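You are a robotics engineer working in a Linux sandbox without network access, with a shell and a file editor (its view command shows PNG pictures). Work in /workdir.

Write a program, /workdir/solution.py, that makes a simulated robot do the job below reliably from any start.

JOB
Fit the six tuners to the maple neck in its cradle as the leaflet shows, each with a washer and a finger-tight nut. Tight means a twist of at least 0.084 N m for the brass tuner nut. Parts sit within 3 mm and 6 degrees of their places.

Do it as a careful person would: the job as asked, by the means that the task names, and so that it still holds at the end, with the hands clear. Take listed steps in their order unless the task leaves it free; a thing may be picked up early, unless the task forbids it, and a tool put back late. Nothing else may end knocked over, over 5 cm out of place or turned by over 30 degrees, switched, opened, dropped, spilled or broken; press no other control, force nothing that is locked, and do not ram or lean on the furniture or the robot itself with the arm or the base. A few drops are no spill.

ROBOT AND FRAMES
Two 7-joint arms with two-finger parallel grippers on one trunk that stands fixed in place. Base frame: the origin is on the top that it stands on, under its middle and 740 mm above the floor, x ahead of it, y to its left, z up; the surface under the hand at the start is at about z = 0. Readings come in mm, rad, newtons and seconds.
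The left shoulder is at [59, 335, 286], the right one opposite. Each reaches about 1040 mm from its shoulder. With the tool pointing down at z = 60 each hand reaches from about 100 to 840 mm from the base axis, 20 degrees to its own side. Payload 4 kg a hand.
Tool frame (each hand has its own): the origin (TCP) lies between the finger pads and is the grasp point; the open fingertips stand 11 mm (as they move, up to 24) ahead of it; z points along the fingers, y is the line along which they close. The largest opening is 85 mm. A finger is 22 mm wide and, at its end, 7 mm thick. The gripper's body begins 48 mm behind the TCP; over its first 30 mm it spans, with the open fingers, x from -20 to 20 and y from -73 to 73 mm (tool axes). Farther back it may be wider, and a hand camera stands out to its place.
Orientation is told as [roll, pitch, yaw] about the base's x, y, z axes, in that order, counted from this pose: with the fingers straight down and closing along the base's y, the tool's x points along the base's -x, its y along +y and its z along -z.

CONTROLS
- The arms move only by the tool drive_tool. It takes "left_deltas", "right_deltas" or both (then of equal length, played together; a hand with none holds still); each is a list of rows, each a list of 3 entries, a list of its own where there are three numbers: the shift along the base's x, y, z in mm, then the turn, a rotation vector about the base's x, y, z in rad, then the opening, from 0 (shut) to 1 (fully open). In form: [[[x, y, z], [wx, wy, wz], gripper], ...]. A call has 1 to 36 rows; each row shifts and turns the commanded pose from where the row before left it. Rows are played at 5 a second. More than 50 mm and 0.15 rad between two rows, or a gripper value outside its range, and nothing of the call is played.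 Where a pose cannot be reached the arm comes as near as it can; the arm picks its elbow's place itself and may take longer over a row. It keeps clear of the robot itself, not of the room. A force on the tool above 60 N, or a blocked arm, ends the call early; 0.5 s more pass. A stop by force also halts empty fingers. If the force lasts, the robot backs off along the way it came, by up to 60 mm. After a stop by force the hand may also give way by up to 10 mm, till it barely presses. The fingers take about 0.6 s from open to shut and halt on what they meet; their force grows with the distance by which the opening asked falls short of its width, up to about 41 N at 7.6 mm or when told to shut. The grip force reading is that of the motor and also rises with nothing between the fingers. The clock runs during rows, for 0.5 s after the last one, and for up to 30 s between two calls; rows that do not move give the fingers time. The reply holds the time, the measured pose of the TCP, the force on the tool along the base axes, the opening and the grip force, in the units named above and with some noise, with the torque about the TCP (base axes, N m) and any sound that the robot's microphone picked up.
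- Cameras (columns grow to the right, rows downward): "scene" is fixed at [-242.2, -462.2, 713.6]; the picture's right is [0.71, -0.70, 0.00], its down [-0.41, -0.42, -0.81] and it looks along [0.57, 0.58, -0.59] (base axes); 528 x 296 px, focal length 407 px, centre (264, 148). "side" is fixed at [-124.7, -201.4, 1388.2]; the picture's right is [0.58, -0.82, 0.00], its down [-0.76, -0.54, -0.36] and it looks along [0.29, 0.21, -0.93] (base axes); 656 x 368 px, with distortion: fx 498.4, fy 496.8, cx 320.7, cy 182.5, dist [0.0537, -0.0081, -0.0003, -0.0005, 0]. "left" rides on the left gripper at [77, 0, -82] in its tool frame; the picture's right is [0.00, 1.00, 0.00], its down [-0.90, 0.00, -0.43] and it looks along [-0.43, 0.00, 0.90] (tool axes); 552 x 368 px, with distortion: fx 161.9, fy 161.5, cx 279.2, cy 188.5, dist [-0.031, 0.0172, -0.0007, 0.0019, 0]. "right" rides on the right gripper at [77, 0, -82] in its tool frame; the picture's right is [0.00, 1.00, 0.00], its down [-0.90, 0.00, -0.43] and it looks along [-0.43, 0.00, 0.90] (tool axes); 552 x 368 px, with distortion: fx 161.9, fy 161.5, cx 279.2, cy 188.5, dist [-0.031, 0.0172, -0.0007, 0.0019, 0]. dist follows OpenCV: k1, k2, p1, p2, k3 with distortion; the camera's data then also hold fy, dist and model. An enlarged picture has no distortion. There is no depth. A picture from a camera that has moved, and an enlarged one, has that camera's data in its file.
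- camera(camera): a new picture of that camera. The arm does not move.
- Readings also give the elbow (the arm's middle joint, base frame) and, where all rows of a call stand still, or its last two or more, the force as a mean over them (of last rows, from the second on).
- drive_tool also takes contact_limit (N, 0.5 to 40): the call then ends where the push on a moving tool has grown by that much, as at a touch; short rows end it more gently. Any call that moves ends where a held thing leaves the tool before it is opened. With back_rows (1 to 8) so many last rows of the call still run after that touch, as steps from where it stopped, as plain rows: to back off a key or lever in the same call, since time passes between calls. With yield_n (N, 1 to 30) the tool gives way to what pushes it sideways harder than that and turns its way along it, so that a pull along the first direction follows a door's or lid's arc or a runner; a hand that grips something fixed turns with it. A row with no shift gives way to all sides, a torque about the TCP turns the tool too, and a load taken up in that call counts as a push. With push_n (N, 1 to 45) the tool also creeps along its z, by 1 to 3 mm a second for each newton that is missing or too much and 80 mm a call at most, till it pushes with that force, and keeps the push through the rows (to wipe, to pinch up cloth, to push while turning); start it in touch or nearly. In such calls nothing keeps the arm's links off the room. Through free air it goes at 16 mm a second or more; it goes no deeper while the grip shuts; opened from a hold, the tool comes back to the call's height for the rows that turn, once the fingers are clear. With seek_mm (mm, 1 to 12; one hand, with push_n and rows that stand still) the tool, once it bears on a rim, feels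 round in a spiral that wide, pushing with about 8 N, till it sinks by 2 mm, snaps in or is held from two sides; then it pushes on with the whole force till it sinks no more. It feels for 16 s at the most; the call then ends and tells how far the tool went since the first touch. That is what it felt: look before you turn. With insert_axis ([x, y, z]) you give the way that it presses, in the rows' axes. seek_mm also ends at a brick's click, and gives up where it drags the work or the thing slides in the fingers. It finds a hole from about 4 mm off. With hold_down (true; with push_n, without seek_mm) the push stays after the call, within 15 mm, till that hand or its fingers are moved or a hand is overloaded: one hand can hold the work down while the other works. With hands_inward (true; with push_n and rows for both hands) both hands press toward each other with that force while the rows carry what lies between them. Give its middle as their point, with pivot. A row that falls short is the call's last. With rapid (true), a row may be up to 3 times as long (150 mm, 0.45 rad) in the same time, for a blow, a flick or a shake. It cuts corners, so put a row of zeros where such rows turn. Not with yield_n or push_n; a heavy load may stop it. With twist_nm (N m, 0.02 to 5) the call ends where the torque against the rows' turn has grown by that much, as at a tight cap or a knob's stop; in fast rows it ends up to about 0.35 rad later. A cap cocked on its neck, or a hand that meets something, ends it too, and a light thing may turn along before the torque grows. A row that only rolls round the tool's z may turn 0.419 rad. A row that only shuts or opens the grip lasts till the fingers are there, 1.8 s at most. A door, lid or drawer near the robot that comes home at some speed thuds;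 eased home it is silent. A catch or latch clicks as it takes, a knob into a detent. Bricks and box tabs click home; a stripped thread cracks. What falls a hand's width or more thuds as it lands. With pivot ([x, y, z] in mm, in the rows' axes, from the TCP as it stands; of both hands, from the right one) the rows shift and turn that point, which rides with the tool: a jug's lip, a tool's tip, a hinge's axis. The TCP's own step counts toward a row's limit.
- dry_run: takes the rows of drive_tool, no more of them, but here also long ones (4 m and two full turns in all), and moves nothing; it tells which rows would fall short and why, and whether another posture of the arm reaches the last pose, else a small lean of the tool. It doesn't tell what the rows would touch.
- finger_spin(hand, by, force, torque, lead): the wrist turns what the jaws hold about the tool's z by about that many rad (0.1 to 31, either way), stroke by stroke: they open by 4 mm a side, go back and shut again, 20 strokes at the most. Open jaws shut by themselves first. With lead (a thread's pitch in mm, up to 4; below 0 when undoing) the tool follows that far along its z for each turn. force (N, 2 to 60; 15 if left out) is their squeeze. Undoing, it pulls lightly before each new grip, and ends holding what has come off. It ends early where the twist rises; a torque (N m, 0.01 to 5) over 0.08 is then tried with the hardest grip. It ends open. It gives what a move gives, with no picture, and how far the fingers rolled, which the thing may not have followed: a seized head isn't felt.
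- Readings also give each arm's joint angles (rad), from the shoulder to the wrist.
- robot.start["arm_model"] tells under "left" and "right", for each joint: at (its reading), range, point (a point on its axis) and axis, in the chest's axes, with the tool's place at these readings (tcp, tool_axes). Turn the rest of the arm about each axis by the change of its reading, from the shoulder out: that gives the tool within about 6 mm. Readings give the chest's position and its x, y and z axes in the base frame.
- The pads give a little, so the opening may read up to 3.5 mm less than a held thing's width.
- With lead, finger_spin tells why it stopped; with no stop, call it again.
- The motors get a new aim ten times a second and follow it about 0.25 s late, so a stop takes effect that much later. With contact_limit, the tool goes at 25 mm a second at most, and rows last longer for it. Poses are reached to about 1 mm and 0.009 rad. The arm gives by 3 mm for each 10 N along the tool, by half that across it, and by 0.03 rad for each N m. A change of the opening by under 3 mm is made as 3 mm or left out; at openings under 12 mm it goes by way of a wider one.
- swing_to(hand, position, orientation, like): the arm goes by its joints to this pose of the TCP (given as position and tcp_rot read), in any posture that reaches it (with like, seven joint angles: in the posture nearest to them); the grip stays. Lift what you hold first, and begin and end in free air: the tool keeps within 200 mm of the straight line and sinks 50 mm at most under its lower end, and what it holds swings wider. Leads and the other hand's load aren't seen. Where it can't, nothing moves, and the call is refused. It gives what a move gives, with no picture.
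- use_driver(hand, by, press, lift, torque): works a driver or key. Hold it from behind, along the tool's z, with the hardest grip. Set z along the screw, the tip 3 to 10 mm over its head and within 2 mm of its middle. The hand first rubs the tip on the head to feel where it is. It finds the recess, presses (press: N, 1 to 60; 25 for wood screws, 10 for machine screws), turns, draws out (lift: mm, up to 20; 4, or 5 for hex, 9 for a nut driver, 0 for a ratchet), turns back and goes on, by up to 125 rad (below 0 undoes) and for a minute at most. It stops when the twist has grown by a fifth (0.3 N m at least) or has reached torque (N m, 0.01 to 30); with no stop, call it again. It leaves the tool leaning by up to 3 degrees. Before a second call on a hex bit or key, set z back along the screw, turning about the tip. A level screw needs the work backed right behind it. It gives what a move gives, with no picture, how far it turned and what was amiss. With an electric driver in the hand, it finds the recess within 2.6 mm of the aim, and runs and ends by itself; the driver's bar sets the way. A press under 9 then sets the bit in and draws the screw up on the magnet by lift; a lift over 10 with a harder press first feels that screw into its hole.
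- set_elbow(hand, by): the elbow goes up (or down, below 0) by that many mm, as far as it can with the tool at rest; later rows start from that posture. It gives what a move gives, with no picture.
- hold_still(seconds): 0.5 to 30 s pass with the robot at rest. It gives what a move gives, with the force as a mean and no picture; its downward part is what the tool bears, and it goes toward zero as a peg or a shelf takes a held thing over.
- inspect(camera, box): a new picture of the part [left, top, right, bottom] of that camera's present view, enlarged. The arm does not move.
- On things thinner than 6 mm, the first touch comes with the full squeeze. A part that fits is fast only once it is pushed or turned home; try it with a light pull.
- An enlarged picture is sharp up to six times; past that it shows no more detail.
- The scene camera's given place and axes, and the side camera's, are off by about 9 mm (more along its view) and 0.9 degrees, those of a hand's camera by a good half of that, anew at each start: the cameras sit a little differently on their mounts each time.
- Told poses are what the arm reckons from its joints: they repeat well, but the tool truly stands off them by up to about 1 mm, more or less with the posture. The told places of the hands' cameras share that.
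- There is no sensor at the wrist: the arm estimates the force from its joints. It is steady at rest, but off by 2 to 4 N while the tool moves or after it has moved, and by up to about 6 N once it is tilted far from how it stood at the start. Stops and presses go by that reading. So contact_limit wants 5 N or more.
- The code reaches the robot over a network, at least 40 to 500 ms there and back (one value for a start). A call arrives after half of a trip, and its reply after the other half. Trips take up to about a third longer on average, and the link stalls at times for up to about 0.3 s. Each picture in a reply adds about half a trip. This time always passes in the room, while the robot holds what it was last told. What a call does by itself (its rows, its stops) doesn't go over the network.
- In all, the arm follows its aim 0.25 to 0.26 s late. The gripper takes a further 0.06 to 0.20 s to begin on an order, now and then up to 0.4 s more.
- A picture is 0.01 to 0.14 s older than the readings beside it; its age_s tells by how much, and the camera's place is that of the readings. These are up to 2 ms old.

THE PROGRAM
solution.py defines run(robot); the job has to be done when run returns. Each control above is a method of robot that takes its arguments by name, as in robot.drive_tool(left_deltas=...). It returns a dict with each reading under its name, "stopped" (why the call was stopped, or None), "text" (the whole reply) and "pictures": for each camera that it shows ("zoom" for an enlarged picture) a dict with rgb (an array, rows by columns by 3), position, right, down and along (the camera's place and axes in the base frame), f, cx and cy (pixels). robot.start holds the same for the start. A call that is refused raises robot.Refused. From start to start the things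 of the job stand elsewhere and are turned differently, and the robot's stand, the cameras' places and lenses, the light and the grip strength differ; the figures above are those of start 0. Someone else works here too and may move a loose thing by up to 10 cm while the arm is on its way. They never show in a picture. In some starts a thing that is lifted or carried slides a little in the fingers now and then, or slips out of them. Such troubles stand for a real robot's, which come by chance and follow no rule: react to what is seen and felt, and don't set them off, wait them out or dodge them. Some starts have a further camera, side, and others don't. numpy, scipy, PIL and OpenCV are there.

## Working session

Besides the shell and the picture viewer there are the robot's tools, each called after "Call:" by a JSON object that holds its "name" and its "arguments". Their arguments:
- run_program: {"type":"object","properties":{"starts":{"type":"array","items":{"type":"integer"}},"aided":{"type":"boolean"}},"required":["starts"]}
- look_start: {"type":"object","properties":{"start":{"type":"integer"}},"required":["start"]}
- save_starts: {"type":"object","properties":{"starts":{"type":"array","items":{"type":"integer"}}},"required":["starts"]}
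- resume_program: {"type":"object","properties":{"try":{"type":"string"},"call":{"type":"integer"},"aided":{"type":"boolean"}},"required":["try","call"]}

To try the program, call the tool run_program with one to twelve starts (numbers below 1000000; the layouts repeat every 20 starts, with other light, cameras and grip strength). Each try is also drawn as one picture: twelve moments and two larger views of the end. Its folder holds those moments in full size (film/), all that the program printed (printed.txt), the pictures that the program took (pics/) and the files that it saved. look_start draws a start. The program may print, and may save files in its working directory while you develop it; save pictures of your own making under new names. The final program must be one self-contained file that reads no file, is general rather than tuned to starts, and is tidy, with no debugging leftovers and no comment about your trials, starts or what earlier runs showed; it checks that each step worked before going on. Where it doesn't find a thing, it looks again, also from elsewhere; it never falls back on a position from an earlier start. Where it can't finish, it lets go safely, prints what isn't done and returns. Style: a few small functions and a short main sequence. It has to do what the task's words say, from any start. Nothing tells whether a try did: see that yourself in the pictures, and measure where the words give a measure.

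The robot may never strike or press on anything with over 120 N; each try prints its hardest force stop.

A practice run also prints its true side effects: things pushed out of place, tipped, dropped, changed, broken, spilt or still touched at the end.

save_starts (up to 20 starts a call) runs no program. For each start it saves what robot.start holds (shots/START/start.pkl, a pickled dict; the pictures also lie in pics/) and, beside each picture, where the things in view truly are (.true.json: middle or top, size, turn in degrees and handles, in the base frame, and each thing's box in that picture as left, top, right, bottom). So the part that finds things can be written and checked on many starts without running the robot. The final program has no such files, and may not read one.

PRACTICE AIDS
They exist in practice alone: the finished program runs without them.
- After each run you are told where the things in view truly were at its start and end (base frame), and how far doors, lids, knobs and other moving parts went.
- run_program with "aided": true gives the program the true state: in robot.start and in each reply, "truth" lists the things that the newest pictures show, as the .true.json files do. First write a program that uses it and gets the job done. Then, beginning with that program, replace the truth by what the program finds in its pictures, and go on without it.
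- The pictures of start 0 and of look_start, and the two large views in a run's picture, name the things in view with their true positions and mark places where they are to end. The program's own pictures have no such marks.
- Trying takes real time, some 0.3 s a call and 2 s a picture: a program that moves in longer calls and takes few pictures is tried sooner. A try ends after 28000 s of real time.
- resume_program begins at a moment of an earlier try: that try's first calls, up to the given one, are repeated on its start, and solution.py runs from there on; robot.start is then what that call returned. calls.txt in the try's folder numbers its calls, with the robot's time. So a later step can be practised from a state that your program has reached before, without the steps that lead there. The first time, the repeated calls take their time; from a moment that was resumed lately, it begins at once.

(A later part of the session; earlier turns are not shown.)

```bash
cd /workdir && ls && ls runs | tail -20 && wc -l src/* solution.py && cat dev/drop.py | cut -c1-200
```

```text
dev
pics
runs
shots
solution.py
src
src_028
src_034
src_039
src_043
src_044
src_045
start0
view
043_start4
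043_start6
043_start9
044_start0
044_start10
044_start11
044_start14
044_start17
044_start2
044_start5
044_start8
045_start0
045_start10
045_start14
045_start17
045_start2
045_start5
045_start8
045_start9
046_start8
    60 src/a_head.py
   195 src/b_shapes.py
   128 src/c_vision.py
   267 src/d_arm.py
   174 src/e_bench.py
   138 src/f_find.py
   253 src/g_tuners.py
   169 src/h_neck.py
   172 src/i_rings.py
   237 src/j_strays.py
   112 src/k_tighten.py
    26 src/m_main.py
  2033 solution.py
  3964 total
# lets some rings fall on purpose on their way to the post
DROPS={'washer':[1,0,1,0,0,0],'nut':[0,1,0,1,0,0]}; _put=put_ring; FRESH=[True]
_ready=make_ready
def make_ready(bench,kind,ring,empty):
    FRESH[0]=False; return _ready(bench,kind,ring,empty)
_sp=fit_spares
def fit_spares(*a): FRESH[0]=True; return _sp(*a)
def truth(b,name): 
    return [(d['centre'],d['tilt']) for d in b.readings.get('truth',[]) if name in d['name'] and 'tuner' in d['name']]
def put_ring(arm,kind,held,goal,landmark):
    b=arm.bench
    if FRESH[0] and DROPS[kind.name] and DROPS[kind.name].pop(0):
        rng=np.random.default_rng(int(b.nest[0,3]*1000)+b.robot.n)
        path=arm.way(arm.aim,moved(goal@inv(held),UP*kind.hover))[:36]
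        rows=arm.rows(path); k=rng.integers(1,len(rows)); rows=rows[:k+3]
        for r in rows[k:]: r[2]=40/85
        b.readings=b.robot.drive_tool(**{arm.side+'_deltas':rows}); arm.opening=40; arm.aim=arm.pose
        raise Trouble('dropped on purpose at %s'%place(inv(b.nest),path[k][:3,3]).round())
    _put(arm,kind,held,goal,landmark)
_stray=find_stray
def find_stray(b,kind,near,spares):
    save(b,'lost%d'%b.robot.n); r=_stray(b,kind,near,spares); print('stray',place(inv(b.nest),r[:3,3])[:2].round(),r[:3,3],[t for t in truth(b,kind.name) if norm(np.subtract(t[0],r[:3,3])[:2])<15]); r
_hunt=hunt
def hunt(b,*a):
    b.looks=b.looks[:1]; return _hunt(b,*a)
_succ=succeeds; NF=[0]
def succeeds(step,b,*a):
    if NF[0]>9 or (b.nest is not None and not b.looks): raise RuntimeError('enough')
    r=_succ(step,b,*a); NF[0]+=not r; return r
def tighten_nuts(b): pass
```

```bash
cd /workdir && cat src/a_head.py src/b_shapes.py | cut -c1-220
```

```text
"""Fits six tuners to a guitar neck: tuners into the nest, neck over the posts, washers, nuts.

Lengths are in mm, angles in rad, and poses are 4 x 4 matrices in the base frame. Things are found
by laying the edges of their shapes over the pictures of the hand cameras.
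"""
import itertools
from collections import namedtuple
from contextlib import suppress
from functools import partial

import cv2
import numpy as np
from numpy.linalg import inv, norm
from scipy import fft, ndimage
from scipy.sparse.csgraph import dijkstra
from scipy.spatial import KDTree
from scipy.spatial.transform import Rotation

DEG = np.pi / 180
UP = np.array([0., 0., 1.])


class Trouble(Exception):
    """A step did not work out."""


# ---------------------------------------------------------------- poses

def pose(x=0., y=0., z=0., yaw=0., pitch=0., roll=0.):
    matrix = np.eye(4)
    matrix[:3, :3] = Rotation.from_euler('xyz', [roll, pitch, yaw]).as_matrix()
    matrix[:3, 3] = x, y, z
    return matrix


def place(frame, points):
    return np.asarray(points, float) @ frame[:3, :3].T + frame[:3, 3]


def moved(frame, by):
    return pose(*by) @ frame


def yaw_of(frame):
    return np.arctan2(-frame[0, 1], frame[1, 1])


def turn_between(a, b):
    return Rotation.from_matrix(b[:3, :3] @ a[:3, :3].T).as_rotvec()


def lean(frame):
    """The angle between a pose's z axis and the vertical."""
    return np.arccos(np.clip(frame[2, 2], -1, 1))


def apart(a, b):
    """Distance between two poses, seen from above."""
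    return norm(a[:2, 3] - b[:2, 3])


# ---------------------------------------------------------------- shapes
# A shape takes the eye's place in its own frame and gives its edges: pairs of close points.

def line(*corners, step=2.5):
    edges = []
    for a, b in zip(np.array(corners[:-1], float), np.array(corners[1:], float)):
        count = max(1, round(norm(b - a) / step))
        at = a + np.outer((np.arange(count) + 1) / (count + 1), b - a)
        edges.append(np.stack([at, at + .1 * (b - a) / norm(b - a)], 1))
    return np.concatenate(edges)


def flat(corners, z, step=2.5):
    return line(*[(x, y, z) for x, y in corners], step=step)


def ring(x, y, z, radius, count=16, stretch=1., squareness=2.):
    angle = (np.arange(count)[:, None] + [.5, .51]) * 2 * np.pi / count
    cos, sin = np.cos(angle), np.sin(angle)
    radius = radius / (abs(cos) ** squareness + abs(sin) ** squareness) ** (1 / squareness)
    return np.stack([x + radius * cos, y + stretch * radius * sin, z + 0 * angle], -1)


def rod(a, b, radius, eye):
    side = np.cross(np.subtract(b, a), eye - a)
    side *= radius / norm(side)
    return np.concatenate([line(a + side, b + side), line(a - side, b - side)])


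def slab(x, y, low, high, radius, bevel=0., stretch=1., squareness=2.):
    """Points on a rounded, upright solid."""
    layers = (low, radius - bevel), (low + bevel, radius), (high - bevel, radius), (high, radius - bevel)
    return np.concatenate([ring(x, y, z, size, 48, stretch, squareness)[:, 0] for z, size in layers])


def silhouette(points, eye, step=2.5):
    """The outline of a convex solid."""
    ahead = points.mean(0) - eye
    seen = (points - eye) @ np.linalg.svd(ahead[None])[2][1:].T / ((points - eye) @ ahead)[:, None]
    hull = cv2.convexHull(np.float32(1e5 * seen), returnPoints=False).ravel()
    corners = points[np.r_[hull, hull[0]]]
    run = np.r_[0, np.cumsum(norm(np.diff(corners, axis=0), axis=1))]
    at = np.arange(step / 2, run[-1], step)[:, None] + [0, .1]
    return np.stack([np.interp(at, run, column) for column in corners.T], -1)


def both_sides(edges, axis):
    return np.concatenate([edges, edges * np.where(np.arange(3) == axis, -1, 1)])


def finger_shape(eye):
    """The open fingers and the palm, in the tool frame."""
    side = [(10.93, y, z) for y, z in ((44.3, 0), (44.3, -27.03), (49.54, -27.03), (49.54, 7.23), (44.3, 7.23))]
    return both_sides(np.concatenate([
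        line(*side[:2], step=4), line(*side[1:3], step=1.3), line(*side[2:4], step=3), line(*side[3:], step=1.7),
        line((7.6, 55.77, -16), (7.6, 55.77, -26)),
        line((-10.93, 42.85, 4), (-10.93, 42.85, -26), step=3),
        line((6, 42.85, 10.4), (-6, 42.85, 10.4), step=3),
        line((10.15, 8, -49.17), (10.15, 14.5, -49.17), step=1.1)]), 1)


def nest_shape(eye):
    """The top of the blue nest; the origin is at its middle."""
    corners = [(0, -67.5), (43, -67.5)]
    for y in (-42, 0, 42):
        corners += [(43, y - 7.9), (35.5, y - 7.9), (35.5, y - 11), (12.5, y - 11), (12.5, y + 11),
                    (35.5, y + 11), (35.5, y - 1.1), (43, y - 1.1)]
    return both_sides(flat(corners + [(43, 69.5), (0, 69.5)], 0, 5), 0)


TREBLE, BASS = 1, -1  # the side of the post that the shaft lies on
SEATS = {(side, row): pose(-22 * side, 1.5 + 42 * row, -6, np.pi * (side == TREBLE))
         for side in (TREBLE, BASS) for row in (-1, 0, 1)}  # the tuners' poses in the nest
KEY = slab(35.2, 6, 2.35, 8.65, 8.6, 1, 1.24, 3.1)
HOUSING = slab(2, 1.5, 0, 11, 10.8, 1.3, .972, 20)
LID = flat([(12.2, -8.9), (12.2, 11.9), (-7.4, 11.9), (-7.4, -8.9), (12.2, -8.9)], 11, 3.5)
KNOB = slab(0, 0, 42.6, 44.7, 3, 1)
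MIDDLE = 16, 0, 15


def tuner_body(side):
    """Key, shaft and housing; the origin is under the post and x points to the key."""
    def shape(eye):
        eye = eye * [1, side, 1]
        return np.concatenate([silhouette(KEY, eye), silhouette(HOUSING, eye, 6), LID,
                               rod((15, 6, 5.6), (26, 6, 5.6), 2.25, eye)]) * [1, side, 1]
    return shape


def post_shape(eye):
    return np.concatenate([silhouette(KNOB, eye, 1.7), ring(0, 0, 44.7, 2, 8), rod((0, 0, 26), (0, 0, 33), 4, eye)])


def tuner_shape(side):
    def shape(eye):
        return np.concatenate([tuner_body(side)(eye), post_shape(eye), rod((0, 0, 13), (0, 0, 21), 4.5, eye)])
    return shape


def box_faces(low, high, bevel):
    """The middle, the normal and the rim of each face of a box."""
    middle, half = np.add(low, high) / 2, np.subtract(high, low) / 2
    for normal in np.r_[np.eye(3), -np.eye(3)]:
        at, u, v = middle + normal * half, np.roll(normal, 1) * (half - bevel), np.roll(normal, 2) * (half - bevel)
        yield at, normal, line(at + u + v, at + u - v, at - u - v, at - u + v, at + u + v, step=3)


def is_behind(points, eye, low, high):
    ends = (np.array([low, high])[:, None] - points) / (eye - points + 1e-9)
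    return np.maximum(ends.min(0).max(1), 0) < ends.max(0).min(1)


PARTS = np.array([  # boxes round a tuner's housing, key, shaft and post
    [(-8.5, -8.7, .2), (12.8, 11.3, 10.8)], [(26.6, -4.6, 2.4), (43.8, 16.6, 8.6)],
    [(12.8, 3.8, 3.3), (26.4, 8.2, 7.8)], [(-4, -4, 11), (4, 4, 44.7)]])
FACES = list(box_faces(*PARTS[0], .9))
RODS = [((13, 6, 5.6), (26, 6, 5.6), 2.2), ((0, 0, 11), (0, 0, 22), 4.6),
        ((0, 0, 23), (0, 0, 33), 3.7), ((0, 0, 34), (0, 0, 44), 2.85)]


def fallen_shape(side):
    """A tuner from any side. Faces that are seen at a slant mirror the mat, so they are left out."""
    def shape(eye):
        eye = eye * [1, side, 1]
        edges = np.concatenate(
            [silhouette(KEY, eye, 2), silhouette(KNOB * (.72, .72, 1), eye)]
            + [rim for at, normal, rim in FACES if (eye - at) @ normal > .35 * norm(eye - at)]
            + [rod(a, b, radius, eye) for a, b, radius in RODS if abs(np.sign(np.subtract(b, a)) @ eye) < .93 * norm(eye)])
        hidden = np.any([is_behind(edges[:, 0], eye, low + 2, high - 2) for low, high in PARTS[:2]], 0)
        return edges[~hidden] * [1, side, 1]
    return shape


HOLES = [(x, y) for y in (-42, 0, 42) for x in (-22, 22)]
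HEAD = (28, -68), (37, -59), (36.7, 2), (39, 73), (29, 81), (-12, 71), (-39, 61), (-36.7, 2), (-37, -59), (-28, -68)


def outline_shape(eye):
    """The rim of the headstock's face; the origin is amid the holes and y points to the tip."""
    return flat(HEAD, 0, 8)


def head_shape(eye):
    return np.concatenate([outline_shape(eye)] + [ring(x, y, 0, 5.1, 12) for x, y in HOLES])


def posts_shape(eye):
    """The headstock with the posts through it."""
    feet = [np.array([x, y, -25.]) for x, y in HOLES]
    return np.concatenate([outline_shape(eye)] + [post_shape(eye - foot) + foot for foot in feet])


def neck_shape(eye):
    sides = both_sides(line((21.5, -92, 14), (27.5, -537, 14), step=10), 0)
    dots = [ring(0, y, 14, 3, 8) for y in (-175.5, -234.5, -287, -334)]
    return np.concatenate([head_shape(eye), sides] + dots)


WASHER = slab(0, 0, -1.6, 0, 8)  # the origin is on the top face, as for the nut
NUT = np.array([(7.5 * np.cos(a), 7.5 * np.sin(a), z) for z in (0, -6) for a in np.arange(7) * 60 * DEG])


def washer_shape(eye):
    return np.concatenate([silhouette(WASHER, eye, 1.8), ring(0, 0, 0, 4.35)])


def nut_shape(eye):
    return np.concatenate([silhouette(NUT, eye, 2.5), line(*NUT[:7]), ring(0, 0, 0, 4.35)])


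def standing_nut_shape(eye):
    """A nut that stands on a flat; the origin is on the upper flat and x runs along the bore."""
    corners = (NUT[:, [2, 0, 1]] + (3, 0, -6.5)) * (1.15, 1, 1)
    return np.concatenate([silhouette(corners, eye, 1.5)] + [line(*corners[[i, i + 7]], step=1) for i in (1, 2)])


def corner_shape(spread, span, thickness=0.):
    """A board's corner at the origin. Its sides run to either side of x, off it by the angle spread."""
    def shape(eye):
        sides = [pose(yaw=way * spread)[:3, :2] * (1, way) for way in (-1, 1)]
        return np.concatenate([line(*np.outer(span, side[:, 0]) + UP * z, step=span[1] / 30) for side in sides
                               for z in ((0, -thickness) if eye @ side[:, 1] > 0 else (0,))])
    return shape


def board_shape(eye):
    """The rim of the rack's board."""
    return flat([(-37.5, -125), (37.5, -125), (37.5, 125), (-37.5, 125), (-37.5, -125)], -10, 4)


def rack_shape(eye):
    """The six washers and six nuts on their pegs; the origin is amid them."""
    pegs = itertools.product(((-21, 0, 8), (21, 4.4, 6.9)), range(-100, 101, 40))
    return np.concatenate([ring(x, y, z, radius, 10) for (x, z, rim), y in pegs for radius in (rim, 4.35)])
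```

```bash
cd /workdir && cat src/c_vision.py src/d_arm.py | cut -c1-220
```

```text
# ---------------------------------------------------------------- seeing

FAINT = .05  # an edge this steep, in log brightness per pixel, counts half
Sighting = namedtuple('Sighting', 'score pose shape')


def score_of(sighting):
    return sighting.score


def camera_pose(picture):
    matrix = pose(*picture['position'])
    axes = np.column_stack([picture['right'], picture['down'], picture['along']])
    matrix[:3, :3] = Rotation.from_matrix(axes).as_matrix()
    return matrix


class View:
    """An undistorted picture with the pose of its camera."""

    def __init__(self, picture, camera):
        self.camera = camera
        self.focal, self.centre = picture['f'], np.array([picture['cx'], picture['cy']]) - .5
        self.image = np.log(picture['rgb'].astype(np.float32) + 20)
        self.free = np.pad(np.ones(np.subtract(self.image.shape[:2], 6), np.uint8), 3)

    def hide(self, frame, *spans):
        """Leaves out what lies behind a box."""
        corners = self.pixels(frame, list(itertools.product(*spans))).astype(np.int32)
        cv2.fillConvexPoly(self.free, cv2.convexHull(corners), 0)

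    def eye(self, frame):
        return place(inv(frame), self.camera[:3, 3])

    def pixels(self, frame, points):
        ahead = place(inv(self.camera) @ frame, points)
        return self.centre + self.focal * ahead[..., :2] / np.maximum(ahead[..., 2:], 1)

    def shows(self, pixels):
        cells = np.clip(pixels, 0, np.subtract(self.free.shape[::-1], 1)).astype(int)
        return self.free[cells[..., 1], cells[..., 0]] > 0

    def colours(self, pixels):
        return cv2.remap(self.image, pixels.astype(np.float32), None, cv2.INTER_LINEAR,
                         borderMode=cv2.BORDER_REPLICATE)


def edge_field(view, frame, ticks):
    """Edges on the frame's xy plane, as complex numbers of twice their normal's angle."""
    fine = np.add.outer(ticks, np.array([-.25, .25]) * (ticks[1] - ticks[0])).ravel()
    pixels = view.pixels(frame, np.stack(np.meshgrid(fine, fine, 0.), -1)[:, :, 0])
    image = cv2.resize(view.colours(pixels), (len(ticks),) * 2, interpolation=cv2.INTER_AREA)
    slope = (cv2.Sobel(image, -1, 1, 0) + 1j * cv2.Sobel(image, -1, 0, 1)) / 8
    field = (slope ** 2).sum(2) * view.shows(pixels[::2, ::2])
    return ndimage.gaussian_filter(field / (abs(field) + FAINT ** 2), .7).astype(np.complex64)


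def search(view, guesses, frame, reach, count=1):
    """Slides each guess (shape, pose) over the frame's xy plane; gives the best matches."""
    eye, outlines = view.eye(frame), []
    grain = max(.7, min(1.3, reach / 25))
    for shape, guess in guesses:
        edges = place(inv(frame) @ guess, shape(view.eye(guess)))
        outlines.append((eye + (edges - eye) * eye[2] / (eye[2] - edges[..., 2:]))[..., :2])
    size = fft.next_fast_len(2 * int((reach + max(abs(o).max() for o in outlines)) / grain) + 4)
    ticks = (np.arange(size) - size // 2) * grain
    field = fft.fft2(edge_field(view, frame, ticks))
    best, winner = np.zeros((size, size)), np.zeros((size, size), int)
    for index, outline in enumerate(outlines):
        stamp = np.zeros((size, size), np.complex64)
        cells = np.round(outline[:, 0] / grain).astype(int)
        normal = (outline[:, 1] - outline[:, 0]) @ [1j, -1]
        np.add.at(stamp, (cells[:, 1], cells[:, 0]), (normal / abs(normal)) ** 2 / len(cells))
        score = fft.ifft2(field * fft.fft2(stamp).conj()).real
        winner[score > best] = index
        best = np.maximum(best, score)
    best[np.hypot(*np.meshgrid(ticks, ticks)) > reach] = 0
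    rows, columns = np.nonzero((best == ndimage.maximum_filter(best, int(12 / grain))) & (best > 0))
    found = []
    for i in np.argsort(-best[rows, columns])[:count]:
        shape, guess = guesses[winner[rows[i], columns[i]]]
        shift = frame[:3, :2] @ ticks[[columns[i], rows[i]]]
        found.append(Sighting(best[rows[i], columns[i]], moved(guess, shift), shape))
    return found


def nearby_edges(view, pixels, blur):
    """For each edge of a shape: its normal, the way to the picture's edge and how clear that is."""
    along = pixels[:, 1] - pixels[:, 0]
    along /= norm(along, axis=1, keepdims=True) + 1e-9
    normal = along[:, ::-1] * [-1, 1]
    steps = np.arange(-np.ceil(3 * blur) - 1, np.ceil(3 * blur) + 1.1, .5)
    across = pixels[:, :1] + normal[:, None] * steps[:, None]
    profiles = np.array([view.colours(across + k * along[:, None]) for k in (-1.5, 0, 1.5)])
    slope = ((profiles[:, :, 2:] - profiles[:, :, :-2]).mean(0) ** 2).sum(2)
    askew = ((profiles[2] - profiles[0])[:, 2:-2] ** 2).sum(2)
    peak = (slope[:, 1:-1] >= slope[:, :-2]) & (slope[:, 1:-1] > slope[:, 2:])
    strength = slope[:, 1:-1] / (slope[:, 1:-1] + askew / 4 + FAINT ** 2)
    weight = peak * strength ** 2 * np.exp(-.5 * (steps[2:-2] / blur) ** 2)
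    offset = weight @ steps[2:-2] / (weight.sum(1) + 1e-9)
    return normal, offset, weight.max(1) * view.shows(pixels[:, 0])


def clarity(view, shape, frame):
    """How well a picture shows a shape that is roughly at a pose."""
    return nearby_edges(view, view.pixels(frame, shape(view.eye(frame))), 3)[2].mean()


def fit(views, shape, start, spread, slack=1.5):
    """Refines a pose in one or more pictures; spread tells how far x, y, z, yaw, pitch and roll may be off."""
    change, probes = np.zeros(6), np.diag([.1, .1, .1, .001, .001, .001])
    for coarseness in np.r_[np.linspace(1, 0, 8), 0, 0, 0]:
        frame, matrix, vector, scores = start @ pose(*change), np.eye(6), np.zeros(6), []
        for view in views:
            edges = shape(view.eye(frame))
            scale = view.focal / norm(view.eye(frame) - edges[:, 0].mean(0))
            blur = max(1, .2 * scale) ** (1 - coarseness) * max(1, slack * scale) ** coarseness
            pixels = view.pixels(frame, edges)
            normal, offset, weight = nearby_edges(view, pixels, blur)
            shifts = [view.pixels(start @ pose(*change + p), edges[:, 0]) - pixels[:, 0] for p in probes]
            slopes = (np.array(shifts) * normal).sum(2).T / probes.diagonal()
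            weighted = (slopes * spread).T * weight / blur ** 2
            matrix += weighted @ (slopes * spread)
            vector += weighted @ (offset + slopes @ change)
            scores.append(weight.sum() / max(view.shows(pixels[:, 0]).sum(), .6 * len(weight)))
        change = spread * np.linalg.solve(matrix, vector)
    return Sighting(np.mean(scores), start @ pose(*change), shape)

# ---------------------------------------------------------------- the arms

FULL = 85.      # widest opening
WRIST = 310.    # the wrist joint lies this far behind the TCP
UPPER_ARM, FOREARM = 421., 315.
CRUISE = 112.   # a TCP this high clears everything on the mat
FLIP = pose(pitch=np.pi)
HEADINGS = np.arange(24) * 15 * DEG
FINGER = (0, 0), (7, 0), (0, 9), (14, 11), (0, 20), (14, 24), (0, 36), (28, 42)  # outward and back from the tip
HULL = np.array([  # balls round the hand: x, y, z, radius
    (0, 30, -45, 22), (0, -30, -45, 22), (0, 0, -90, 45), (84, 0, -92, 32),
    (35, 0, -165, 55), (0, 0, -230, 50), (0, 0, -300, 55)], float)


def fingertips(width):
    """How far the fingertips lie ahead of the TCP."""
    return np.sqrt(56.5 ** 2 - (width / 2 - 5.5) ** 2) - 32.5


def tool(tip, heading, tilt=0., width=11.):
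    """The pose with the fingertips at tip. The camera looks along heading; tilt leans the wrist that way."""
    return pose(*tip, heading, tilt) @ FLIP @ pose(z=-fingertips(width))


def tilt_of(frame):
    return np.arcsin(frame[2, 0])


def straight(a, b, stride=40.):
    shift, turn = b[:3, 3] - a[:3, 3], turn_between(a, b)
    count = int(max(norm(shift) / stride, norm(turn) / .13)) + 1
    path = []
    for share in np.arange(1, count + 1) / count:
        path.append(moved(a, share * shift))
        path[-1][:3, :3] = Rotation.from_rotvec(share * turn).as_matrix() @ a[:3, :3]
    return path


def hide_hand(view, hand, width):
    gap, tip = width / 2, fingertips(width)
    for side in (-1, 1):
        view.hide(hand, (-11.5, 11.5), (side * gap, side * (gap + 7.5)), (tip - 3, tip - 38))
        view.hide(hand, (-9, 9), (side * (gap + 1), side * (gap + 14)), (tip - 11, tip - 45))
        view.hide(hand, (-14, 14), (side * (gap + 1), side * 70), (tip - 42, -70))
    view.hide(hand, (-20, 20), (-70, 70), (-48, -70))


class Arm:
    """One arm with its gripper and its camera."""

    def __init__(self, bench, side):
        self.bench, self.side, start = bench, side, bench.robot.start
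        self.model, self.lens = start['arm_model'][side], start['pictures'][side]
        self.joints = np.add(start['chest position'], self.model['point'])
        self.shoulder = np.r_[self.joints[0, :2], self.joints[1, 2]]
        self.mount = inv(self.pose) @ camera_pose(self.lens)
        self.home, self.aim, self.opening = self.pose, self.pose, FULL
        self.outward = np.sign(self.shoulder[1])

    def reading(self, name):
        return self.bench.readings[f'{self.side}_{name}']

    @property
    def pose(self):
        return pose(*self.reading('position'), *self.reading('tcp_rot')[::-1]) @ FLIP

    @property
    def width(self):
        return self.reading('gripper_width')

    def rows(self, path):
        return [[list(b[:3, 3] - a[:3, 3]), list(turn_between(a, b)), self.opening / FULL]
                for a, b in zip([self.aim] + path, path)]

    def polar(self, frame):
        """The wrist's distance and bearing from the foot, the height, the heading off that bearing, tilt and roll."""
        x, y, _ = place(frame, (0, 0, -WRIST)) - self.shoulder
        bearing, heading = np.arctan2(y, x), np.arctan2(-frame[1, 0], -frame[0, 0])
        return np.array([np.hypot(x, y), bearing, frame[2, 3], (heading - bearing) % (2 * np.pi),
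                         tilt_of(frame), np.arctan2(frame[2, 1], -frame[2, 2])])

    def unpolar(self, distance, bearing, height, heading=np.pi, tilt=0., roll=0.):
        frame = pose(0, 0, 0, bearing + heading, tilt, roll) @ FLIP
        wrist = self.shoulder[:2] + distance * np.array([np.cos(bearing), np.sin(bearing)])
        return moved(frame, (*wrist + WRIST * frame[:2, 2], height))

    def strain(self, frame):
        """By how many mm a pose is out of reach or too near to something; 0 if it is fine."""
        distance, bearing, _, heading, *_ = self.polar(frame)
        height = place(frame, (0, 0, -WRIST))[2] - self.shoulder[2]
        reach = np.hypot(distance, height)
        folded = np.clip((reach ** 2 + FOREARM ** 2 - UPPER_ARM ** 2) / (2 * reach * FOREARM), -1, 1)
        forearm = pose(yaw=bearing, pitch=np.arccos(folded) - np.arctan2(height, distance))
        _, sideways, upward = frame[:3, 2] @ forearm[:3, :3]
        bent_back = 100 * (upward + .1 - .4 * abs(sideways))  # there the wrist would flip over
        twisted = 100 * (abs(heading - np.pi) - 165 * DEG)
        balls = place(frame, HULL[:, :3])
        gap = min(np.minimum(self.bench.gaps(balls), balls[:, 2]) - HULL[:, 3])
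        return sum(max(0, over) for over in (252 - reach, reach - 720, 170 - distance, bent_back, twisted, -gap))

    def arc(self, a, b, bulge):
        """The steps from a to b, both given as polar, that go round the arm's foot."""
        half = min(abs(b[1] - a[1]) / 2, 1.3)
        for count in itertools.count(1):
            path = []
            for share in np.linspace(0, 1, count + 1):
                at = a + share * (b - a)
                chord = at[0] * np.cos(half) / np.cos((2 * share - 1) * half)
                at[0] = max(chord, min(a[0], b[0], 260)) + bulge * np.sin(np.pi * share)
                path.append(self.unpolar(*at))
            if all(norm((v - u)[:3, 3]) < 45 and norm(turn_between(u, v)) < .14 for u, v in zip(path, path[1:])):
                return path[1:]

    def way(self, start, goal):
        """A way up, over everything and down to goal. If need be, the hand goes upright in between."""
        ways = []
        for height, bulge in itertools.product((CRUISE, 160, 220, 280), (0, 90)):
            a, b = (self.polar(moved(end, UP * max(0, height - end[2, 3]))) for end in (start, goal))
            over = self.arc(a, b, bulge)
            if height > CRUISE and norm([a[4:], b[4:]]) > .1:
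                first, last = np.r_[a[:4], 0, 0], np.r_[b[:4], 0, 0]
                upright = self.arc(a, first, 0) + self.arc(first, last, bulge) + self.arc(last, b, 0)
                over = min(over, upright, key=self.strain_along)
            ways.append((self.strain_along(over), straight(start, self.unpolar(*a)) + over + straight(over[-1], goal)))
            if ways[-1][0] == 0:
                break
        return min(ways, key=lambda way: way[0])[1]

    def strain_along(self, path):
        return sum(map(self.strain, path))

    def may_reach(self, *stops):
        return not any(self.strain(stop) or self.strain(moved(stop, UP * max(0, CRUISE - stop[2, 3])))
                       for stop in stops)

    def reaches(self, *stops, then=()):
        """Whether the hand can travel to these poses in turn; the robot is asked, too."""
        if not self.may_reach(*stops):
            return False
        self.bench.use(self)
        while not self.rehearse([self.way(a, b) for a, b in zip((self.aim, *stops), stops)] + [then]):
            if not self.wound_up(.5):
                return False
            self.unwind()
        return True

    def rehearse(self, ways):
        path = [step for way in ways for step in way[::-(len(way) * len(ways) // 34 + 1)][::-1]]
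        with suppress(Trouble):
            reply = self.bench.call('dry_run', **{f'{self.side}_deltas': self.rows(path)})
            return not any('short' in name for name in reply)
        return False

    def travel(self, goal):
        """Goes up, over everything and down to goal; straight there if that is nearly overhead."""
        if self.miss(moved(goal, UP * (self.aim - goal)[2, 3])) > 6:
            above = moved(goal, UP * max(0, CRUISE - goal[2, 3]))
            self.drive(self.way(self.aim, above))
            if self.wound_up() or self.miss(above) > 6:
                self.unwind()
                self.drive(self.way(self.aim, above))
            if self.miss(above) > 12:
                raise Trouble(f'the {self.side} hand did not get to its place')
        if self.miss(goal) > 1.4:
            self.move(goal)

    def wound_up(self, limit=2.):
        """Whether the shoulder is near its end, or the upper arm or forearm is rolled past limit."""
        return (np.abs(self.reading('joint angles')[:5:2]) > (2.5, limit, limit)).any()

    def pose_at(self, angles):
        """Where the tool is at these joint angles."""
        frame = np.eye(4)
        for point, axis, turn in zip(self.joints, self.model['axis'], angles - self.model['at']):
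            spin = pose(*point)
            spin[:3, :3] = Rotation.from_rotvec(np.multiply(axis, turn)).as_matrix()
            frame = frame @ spin @ pose(*-point)
        return frame @ self.home

    def swing(self, angles):
        goal = self.pose_at(angles)
        self.bench.readings = self.bench.call(
            'swing_to', hand=self.side, position=list(goal[:3, 3]), like=list(angles),
            orientation=list(Rotation.from_matrix((goal @ FLIP)[:3, :3]).as_euler('xyz')))
        self.aim = self.pose
        print('   ', self.reading('joint angles'), self.miss(goal))  #D

    def unwind(self):
        """Swings to a plain posture in small steps, well out to the side where there is room for it."""
        bearing = self.outward * 80 * DEG
        plain = np.array([-bearing, .4, 0, 1.4, 0, 1.35, 0])
        for stride in (.5, .4, .3):
            print('UNWIND', self.reading('joint angles'))  #D
            self.drive(self.way(self.aim, self.unpolar(480, bearing, 280)))
            wound = np.array(self.reading('joint angles'))
            for angles in np.linspace(wound, plain, int(abs(plain - wound).max() / stride) + 2)[1:]:
                with suppress(Trouble):
                    self.swing(angles)
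            if not self.wound_up(.5):
                return
        raise Trouble(f'the {self.side} arm cannot be unwound')

    def miss(self, goal):
        """How far the hand is off a pose; 0.01 rad count as 1 mm."""
        return max(norm((goal - self.pose)[:3, 3]), 100 * norm(turn_between(self.pose, goal)))

    def move(self, goal, stride=40.):
        self.drive(straight(self.aim, goal, stride))
        self.settle(goal)

    def settle(self, goal):
        """Makes up for a small lag; a large one means that the arm was held up."""
        if self.miss(goal) > 12:
            raise Trouble(f'the {self.side} hand did not get to its place')
        if self.miss(goal) > 1.4:
            self.aim = self.pose
            self.drive(straight(self.aim, goal))

    def drive(self, path, **options):
        return self.bench.drive({self: path}, **options)

    def feel(self, goal, limit=7):
        """Goes slowly to goal, or till it meets something; gives how far short of goal it ends."""
        self.drive(straight(self.aim, goal, 1.4), contact_limit=limit)
        return norm((self.pose - goal)[:3, 3])

    def grip(self, opening):
        self.opening = opening
        self.drive([self.aim])

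    def rise(self, by):
        self.move(moved(self.aim, UP * by))

    def view(self, point, size):
        """An enlarged picture that shows size mm round point."""
        camera, lens = self.pose @ self.mount, self.lens
        ahead = place(inv(camera), point)
        frame = np.array(lens['rgb'].shape[1::-1])
        half = np.clip(lens['f'] * size / 2 / ahead[2] / frame[1], 1 / 12, 1 / 2) * frame
        middle = np.clip(lens['f'] * ahead[:2] / ahead[2] + (lens['cx'], lens['cy']), half, frame - half)
        view = View(self.picture([*middle - half, *middle + half]), camera)
        hide_hand(view, self.pose, self.width)
        return view

    def picture(self, box):
        return self.bench.call('inspect', camera=self.side, box=[int(b) for b in box])['pictures']['zoom']

    def calibrate(self):
        """Finds how the camera truly sits, from the look of the open fingers."""
        x, y = self.lens['cx'], self.lens['cy']
        view = View(self.picture([x - 135, y - 1, x + 135, y + 179]), np.eye(4))
        to_camera = inv(self.mount)

        def shape(eye):
            return place(to_camera, finger_shape(eye))

        starts = [search(view, [(shape, pose(z=z))], pose(z=95), 14)[0] for z in range(-24, 26, 2)]
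        best = max((fit([view], shape, start.pose, np.array([4, 4, 4, .012, .012, .012]), 2)
                    for start in sorted(starts, key=score_of)[-6:]), key=score_of)
        if best.score > .75:
            self.mount = self.mount @ inv(best.pose)
        return best.score > .75

    def park(self, distance=330.):
        self.travel(self.unpolar(distance, self.outward * 65 * DEG, 230))
```

```bash
cd /workdir && cat src/e_bench.py src/f_find.py | cut -c1-220
```

```text
# ---------------------------------------------------------------- the bench

COLUMN = 58.  # radius of the robot's columns, with room to spare
MAST = -40., 0., 900.  # the top of the one that carries its head
# boxes round the things, each in its own frame: lowest corner, highest corner
CRADLE = ((-43, -545, -20), (43, 89, -11.5)), ((-43, -68, -20), (43, 70, 0)), ((-43, -530, -20), (43, -468, 14))
NECK = ((-37, -86, -40), (37, 81, 0)), ((-28, -540, -40), (28, -86, 14))
RACK = [((-37.5, -125, -22), (37.5, 125, -10))] + [
    ((x - 7.5, y - 7.5, -22), (x + 7.5, y + 7.5, 4.4)) for x in (-21, 21) for y in range(-100, 101, 40)]
NEXT_BENCH = ((-225, 440, -20), (900, 1500, 150)), ((240, 440, -20), (900, 1500, 480))  # as seen from the nest
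TUNER = ((-4.5, -4.5, -14), (4.5, 4.5, 45)), ((-8, -16, -14), (44, 16, 12))


def gaps_to(boxes, points):
    if not boxes:
        return np.full(len(points), np.inf)
    frames, low, high = (np.array(column)[:, None] for column in zip(*boxes))
    within = (points - frames[..., :3, 3]) @ frames[:, 0, :3, :3]
    return norm(within - np.clip(within, low, high), axis=2).min(0)


class Bench:
    """The robot and what it has found out about the things in front of it."""

    def __init__(self, robot):
        self.robot, self.readings = robot, robot.start
        self.left, self.right = self.arms = Arm(self, 'left'), Arm(self, 'right')
        self.latest = self.left  # the arm that was last put to work
        self.nest = self.neck = self.rack = self.table = None
        self.loose, self.seated = [], {}
        self.tried = []  # poses in which a hand has gone for a part
        self.looks = list(LOOKS)  # those that have not yet failed to show a lost part
        self.leaflet = 420., np.inf  # where its foot is, and how far it runs to the left

    def call(self, control, **details):
        try:
            return getattr(self.robot, control)(**details)
        except self.robot.Refused as refusal:
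            raise Trouble(f'the robot refused a call ({refusal})') from None

    def boxes(self):
        """What stands on the mat, as (pose, lowest corner, highest corner)."""
        things = [(tuner, TUNER) for tuner in [found.pose for found in self.loose] + list(self.seated.values())]
        if self.nest is not None:
            things += [(self.nest, CRADLE), (self.neck, NECK), (self.rack, RACK), (pose(*self.nest[:3, 3]), NEXT_BENCH)]
        return [(frame, *box) for frame, parts in things for box in parts]

    def gaps(self, points, level=-np.inf):
        """The distance from each point to the nearest thing that stands on the bench, higher than level."""
        x, y, z = np.transpose(points)
        foot, end = self.leaflet
        gaps = [foot + 160 - x, np.hypot(np.maximum(foot + .38 * z - x, 0), np.maximum(y - end, 0))]
        for top in (self.left.shoulder, self.right.shoulder, MAST):
            gaps.append(norm([x - top[0], y - top[1], np.maximum(z - top[2], 0)], axis=0) - COLUMN)
        boxes = [(frame, low, high) for frame, low, high in self.boxes() if frame[2, 3] + high[2] > level]
        return np.min(gaps + [gaps_to(boxes, points)], 0)

    def bare_spots(self, near):
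        """Bare places on the left part of the mat, the nearest first."""
        spots = place(self.nest, list(itertools.product(range(-210, 300, 30), range(-90, 301, 30), [-10])))
        spots = spots[(self.gaps(spots) > 50) & (spots[:, 0] > 0)] * [1, 1, 0]
        return sorted(spots, key=lambda spot: norm(spot - near))

    def drive(self, paths, **options):
        """Plays a path for each arm; gives the reason if that was stopped."""
        for first in range(0, len(next(iter(paths.values()))), 36):
            rows = {f'{arm.side}_deltas': arm.rows(path[first:first + 36]) for arm, path in paths.items()}
            self.readings = self.call('drive_tool', **rows, **options)
            stopped, held_up = self.readings['stopped'], False
            for arm, path in paths.items():
                arm.aim = path[first:first + 36][-1]
                if stopped or arm.miss(arm.aim) > 5:
                    arm.aim, held_up = arm.pose, True
            if stopped and 'left the tool' in stopped:
                raise Trouble('a part slipped out of the fingers')
            if held_up:
                return stopped

    def shift(self, arms, by, stride=40., **options):
        way = straight(pose(), pose(*by), stride)
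        return self.drive({arm: [step @ arm.aim for step in way] for arm in arms}, **options)

    def use(self, arm):
        """Takes the other arm out of the way."""
        for other in self.arms:
            if other is not arm and other.outward * other.polar(other.aim)[1] < 60 * DEG:
                other.park()
        self.latest = arm
        return arm


def cheapest(options, cost, works):
    """The cheapest of the options that work, or None."""
    return next(filter(works, sorted(options, key=cost)), None)


def look(arm, point, height, size, heading=None):
    """Takes a picture of point from about straight above, with the TCP at height."""
    def over(heading, tilt):
        frame = tool((0, 0, 0), heading, tilt)
        frame[2, 3] = height
        eye = (frame @ arm.mount)[:3, 3]
        return moved(frame, (*(point - eye - frame[:3, 2] * (point - eye)[2] / frame[2, 2])[:2], 0))

    def cost(frame):
        turn = abs(arm.polar(frame) - arm.polar(arm.aim))[3] if heading is None else -np.cos(yaw_of(frame) - heading)
        return 7 * abs(tilt_of(frame)) + turn

    frame = cheapest([over(h, t * DEG) for h in HEADINGS for t in (0, -15, 15, -30, 30)], cost, arm.may_reach)
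    if frame is None:
        raise Trouble('a place on the mat cannot be looked at')
    arm.bench.use(arm).travel(frame)
    return arm.view(point, size)


def is_clear(bench, hand, opening, parts=()):
    """Whether open fingers get down to a pose, not tried before, and meet neither the parts nor anything else."""
    points = place(hand, [(x, side * (opening / 2 + y), fingertips(opening) - back)
                          for x in (-11, -4, 4, 11) for side in (-1, 1) for y, back in FINGER])
    way = np.concatenate([points + UP * z for z in range(0, 36, 7)])
    room = min(points[:, 2].min(), bench.gaps(points).min(), gaps_to(parts, way).min())
    return room > .5 and all(norm((hand - old)[:3, 3]) + 25 * norm(turn_between(hand, old)) > 14 for old in bench.tried)


def plan(bench, thing, grips, goals, arms=None):
    """The arm, the grip and the goal for taking a thing to one of the goals, or None."""
    def cost(option):
        arm, grip = option
        room = bench.gaps(place(thing @ grip, [(0, -20, 14), (0, 20, 14)]), thing[2, 3]).min()
        return 4 * lean(thing @ grip @ FLIP) + .5 * np.cos(yaw_of(grip)) + max(0, 12 - room) + (arm is bench.right)

    for arm, grip in sorted(itertools.product(arms or bench.arms, grips), key=cost):
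        if arm.may_reach(thing @ grip):
            for goal in itertools.islice((goal for goal in goals if arm.may_reach(goal @ grip)), 2):
                if arm.reaches(thing @ grip, goal @ grip):
                    return arm, grip, goal


def clear_away(arm):
    """Takes a held part to just over a bare place on the mat."""
    grip = moved(arm.aim, UP * 75 - arm.aim[:3, 3])
    goals = (pose(*spot, yaw) @ grip for spot in arm.bench.bare_spots(arm.aim[:3, 3]) for yaw in HEADINGS[::6])
    for goal in itertools.islice(filter(arm.may_reach, goals), 4):
        with suppress(Trouble):
            return arm.travel(goal)


def let_go(bench):
    """Sets down what the hands hold, a small part on the bare mat, and raises them."""
    holders = [arm for arm in bench.arms if arm.opening == 0 and arm.width > 2]
    for arm in holders:
        if arm.width < 30:
            clear_away(arm)
    with suppress(Trouble):
        if holders:
            bench.shift(holders, UP * (15 - min(arm.aim[2, 3] for arm in holders)), 3, contact_limit=8)
    for arm in bench.arms:
        arm.opening = min(max(arm.opening, arm.width + 12), FULL)
    bench.drive({arm: [arm.aim] for arm in bench.arms})
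    for arm in bench.arms:
        arm.drive(straight(arm.aim, moved(arm.aim, UP * max(0, CRUISE - arm.aim[2, 3]))))


def succeeds(step, bench, *details):
    """Tries a step; if there is trouble, it says so and frees the hands."""
    try:
        step(bench, *details)
        return True
    except Trouble as trouble:
        print(f'Setback: {trouble}.')
        print('#', bench.robot.n, bench.readings['t'])  #D
        let_go(bench)
        return False

# ---------------------------------------------------------------- finding things

ON_MAT = np.array([3, 3, 0, .1, 0, 0])  # how far a fit may go from its start
NEARLY = np.array([2, 2, 1, .005, 0, 0])
UPRIGHT = np.array([2, 2, .2, .1, .003, .003])
FREELY = np.array([3, 3, 3, .1, .1, .1])
LOOSELY = np.array([3, 3, 3, .15, .15, .15])
BODIES = {tuner_body(side): side for side in (TREBLE, BASS)}
TUNERS = {side: tuner_shape(side) for side in (TREBLE, BASS)}
FALLEN = {side: fallen_shape(side) for side in (TREBLE, BASS)}
SIDES = {shape: side for shapes in (TUNERS, FALLEN) for side, shape in shapes.items()}
CELLS = [np.array([x, y, 7.]) for x in range(-20, 600, 130) for y in range(-130, 1000, 130)]
CORNERS = list(itertools.product((-70, 70), (-70, 70), [0]))  # of a cell
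LOOKS = None, 2., 4.  # the headings from which to look: the handiest, then others


def turned(frame, degrees):
    """The frame, turned about the vertical by each of these angles."""
    return [pose(*frame[:3, 3], angle * DEG) @ moved(frame, -frame[:3, 3]) for angle in degrees]


def find(view, shape, guesses, reach=9., spread=NEARLY, others=()):
    """The best match for a shape within reach of the guessed poses; other pictures may help to refine it."""
    level = pose(*place(guesses[0], shape(view.eye(guesses[0]))[:, 0]).mean(0))
    found = search(view, [(shape, guess) for guess in guesses], level, reach)
    return fit([view, *others], shape, found[0].pose, spread) if found else Sighting(0, guesses[0], shape)


def find_tuners(view, point, reach, count=1):
    """Upright tuners within reach of point."""
    level = pose(*point[:2], 7)
    guesses = [(body, guess @ pose(-18, 0, -7)) for body in BODIES for guess in turned(level, range(0, 360, 6))]
    found = [fit([view], TUNERS[BODIES[match.shape]], match.pose, ON_MAT)
             for match in search(view, guesses, level, reach, count) if match.score > .33]
    return sorted(found, key=score_of, reverse=True)


def sweep(arm, start, heading):
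    """Looks the mat over, outward from start; yields each cell with a picture of it."""
    cells = [cell for cell in CELLS if 70 < norm((cell - arm.shoulder)[:2]) < 720]
    while cells:
        first = min(cells, key=lambda cell: norm(cell[:2] - start[:2]))
        near = [cell for cell in cells if norm(cell - first) < 200]
        shown = [first]
        with suppress(Trouble):
            view = look(arm, (first + 2 * np.mean(near, 0)) / 3, 275, 400, heading)
            shown += [cell for cell in cells if cell is not first and view.shows(view.pixels(pose(*cell), CORNERS)).all()]
            yield from ((cell, view) for cell in shown)
        cells = [cell for cell in cells if not any(cell is other for other in shown)]


def better(old, new, least):
    return new if new.score > (old.score if old else least) else old


def survey(bench):
    """Finds the nest, the neck, the rack and the tuners."""
    nest = neck = rack = None
    for heading in LOOKS:
        for cell, view in sweep(bench.left, np.array([250., 0.]), heading):
            nest = better(nest, find(view, nest_shape, turned(pose(*cell[:2], 20), range(-12, 13, 3)), 95, ON_MAT), .6)
            neck = better(neck, find(view, head_shape, turned(pose(*cell[:2], 14.5), range(-30, 31, 3)), 95, ON_MAT), .7)
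            rack = better(rack, find(view, rack_shape, turned(pose(*cell[:2], 21.6), range(-14, 15)), 95, ON_MAT), .6)
            note_tuners(bench, find_tuners(view, cell, 95, 3))
        if nest and neck and rack and len(bench.loose) >= 6:
            bench.nest, bench.neck, bench.rack = nest.pose, neck.pose, rack.pose
            bench.leaflet = neck.pose[0, 3] + 58, nest.pose[1, 3] + 70
            return
    raise Trouble('the cradle, the neck, the rack or a tuner is not to be seen')


def find_again(bench, name, shape, frames, size):
    """Finds a large thing afresh near one of the frames, from high up and then from right over it."""
    bench.left.opening = FULL
    for heading in LOOKS:
        with suppress(Trouble):
            view = look(bench.left, frames[0][:3, 3], 275, 480, heading)
            rough = max((find(view, shape, turned(frame, np.arange(-42, 43, 1.5)), 125, ON_MAT) for frame in frames),
                        key=score_of)
            view = look(bench.left, rough.pose[:3, 3], 220, size, heading)
            spread = ON_MAT if np.allclose(rough.pose[2], frames[0][2]) else 2 * FREELY
            seen = find(view, shape, turned(rough.pose, (-1, 0, 1)), 50, spread)
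            print('   again %.2f %.2f' % (rough.score, seen.score), six(seen.pose))  #D
            if seen.score > .6:
                return seen.pose
    raise Trouble(f'the {name} is not to be seen')


def look_round(arm, point, size):
    """Close pictures of point, from over it and from two sides, so that heights can be told."""
    views = [look(arm, point, 110, size)]
    sides = [moved(arm.aim, arm.aim[:3, :2] @ by * [1, 1, 0]) for by in ((70, 0), (20, 65), (20, -65), (-50, 0))]
    for side in itertools.islice(filter(arm.may_reach, sides), 2):
        arm.travel(side)
        views.append(arm.view(point, size))
    return views


def hunt(bench, near, spot, size):
    """Looks for a lost part, outward from near. spot gives the matches within some reach of a point in pictures."""
    arm = bench.left
    arm.opening = FULL
    cells = [np.array([x, y, 0]) + (*near[:2], 10) for x in range(-780, 781, 130) for y in range(-780, 781, 130)]
    cells = [cell for cell in cells if -200 < cell[0] < bench.leaflet[0] + 110 and cell[1] < bench.nest[1, 3] + 420
             and norm((cell - arm.shoulder)[:2]) < 740]
    while bench.looks:
        for cell in sorted(cells, key=lambda cell: norm(cell[:2] - near[:2])):
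            with suppress(Trouble):
                for rough in spot([look(arm, cell, 200, 240, bench.looks[0])], cell, 95):
                    point = middle_of(rough)
                    close = spot(look_round(arm, point, size), point, 20)
                    print('   hunt %.2f' % rough.score, six(rough.pose), *['%.2f %s' % (c.score, six(c.pose)) for c in close[:1]])  #D
                    if close:
                        return close[0]
        bench.looks.pop(0)
    raise Trouble('a part is lost')


def middle_of(sighting):
    return place(sighting.pose, sighting.shape(np.array([50., 60., 200.]))[:, 0].mean(0))


def distinct(sightings, least, distance=25.):
    """The good sightings, best first, and of those in one place only the best."""
    best = []
    for seen in sorted(sightings, key=score_of, reverse=True):
        if seen.score > least and all(norm(middle_of(seen) - middle_of(other)) > distance for other in best):
            best.append(seen)
    return best


def note_tuners(bench, sightings):
    for new in sightings:
        twins = [old for old in bench.loose if apart(old.pose @ pose(18), new.pose @ pose(18)) < 22]
        if new.score > max([.54] + [old.score for old in twins]):
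            bench.loose = [old for old in bench.loose if not any(old is twin for twin in twins)] + [new]
```

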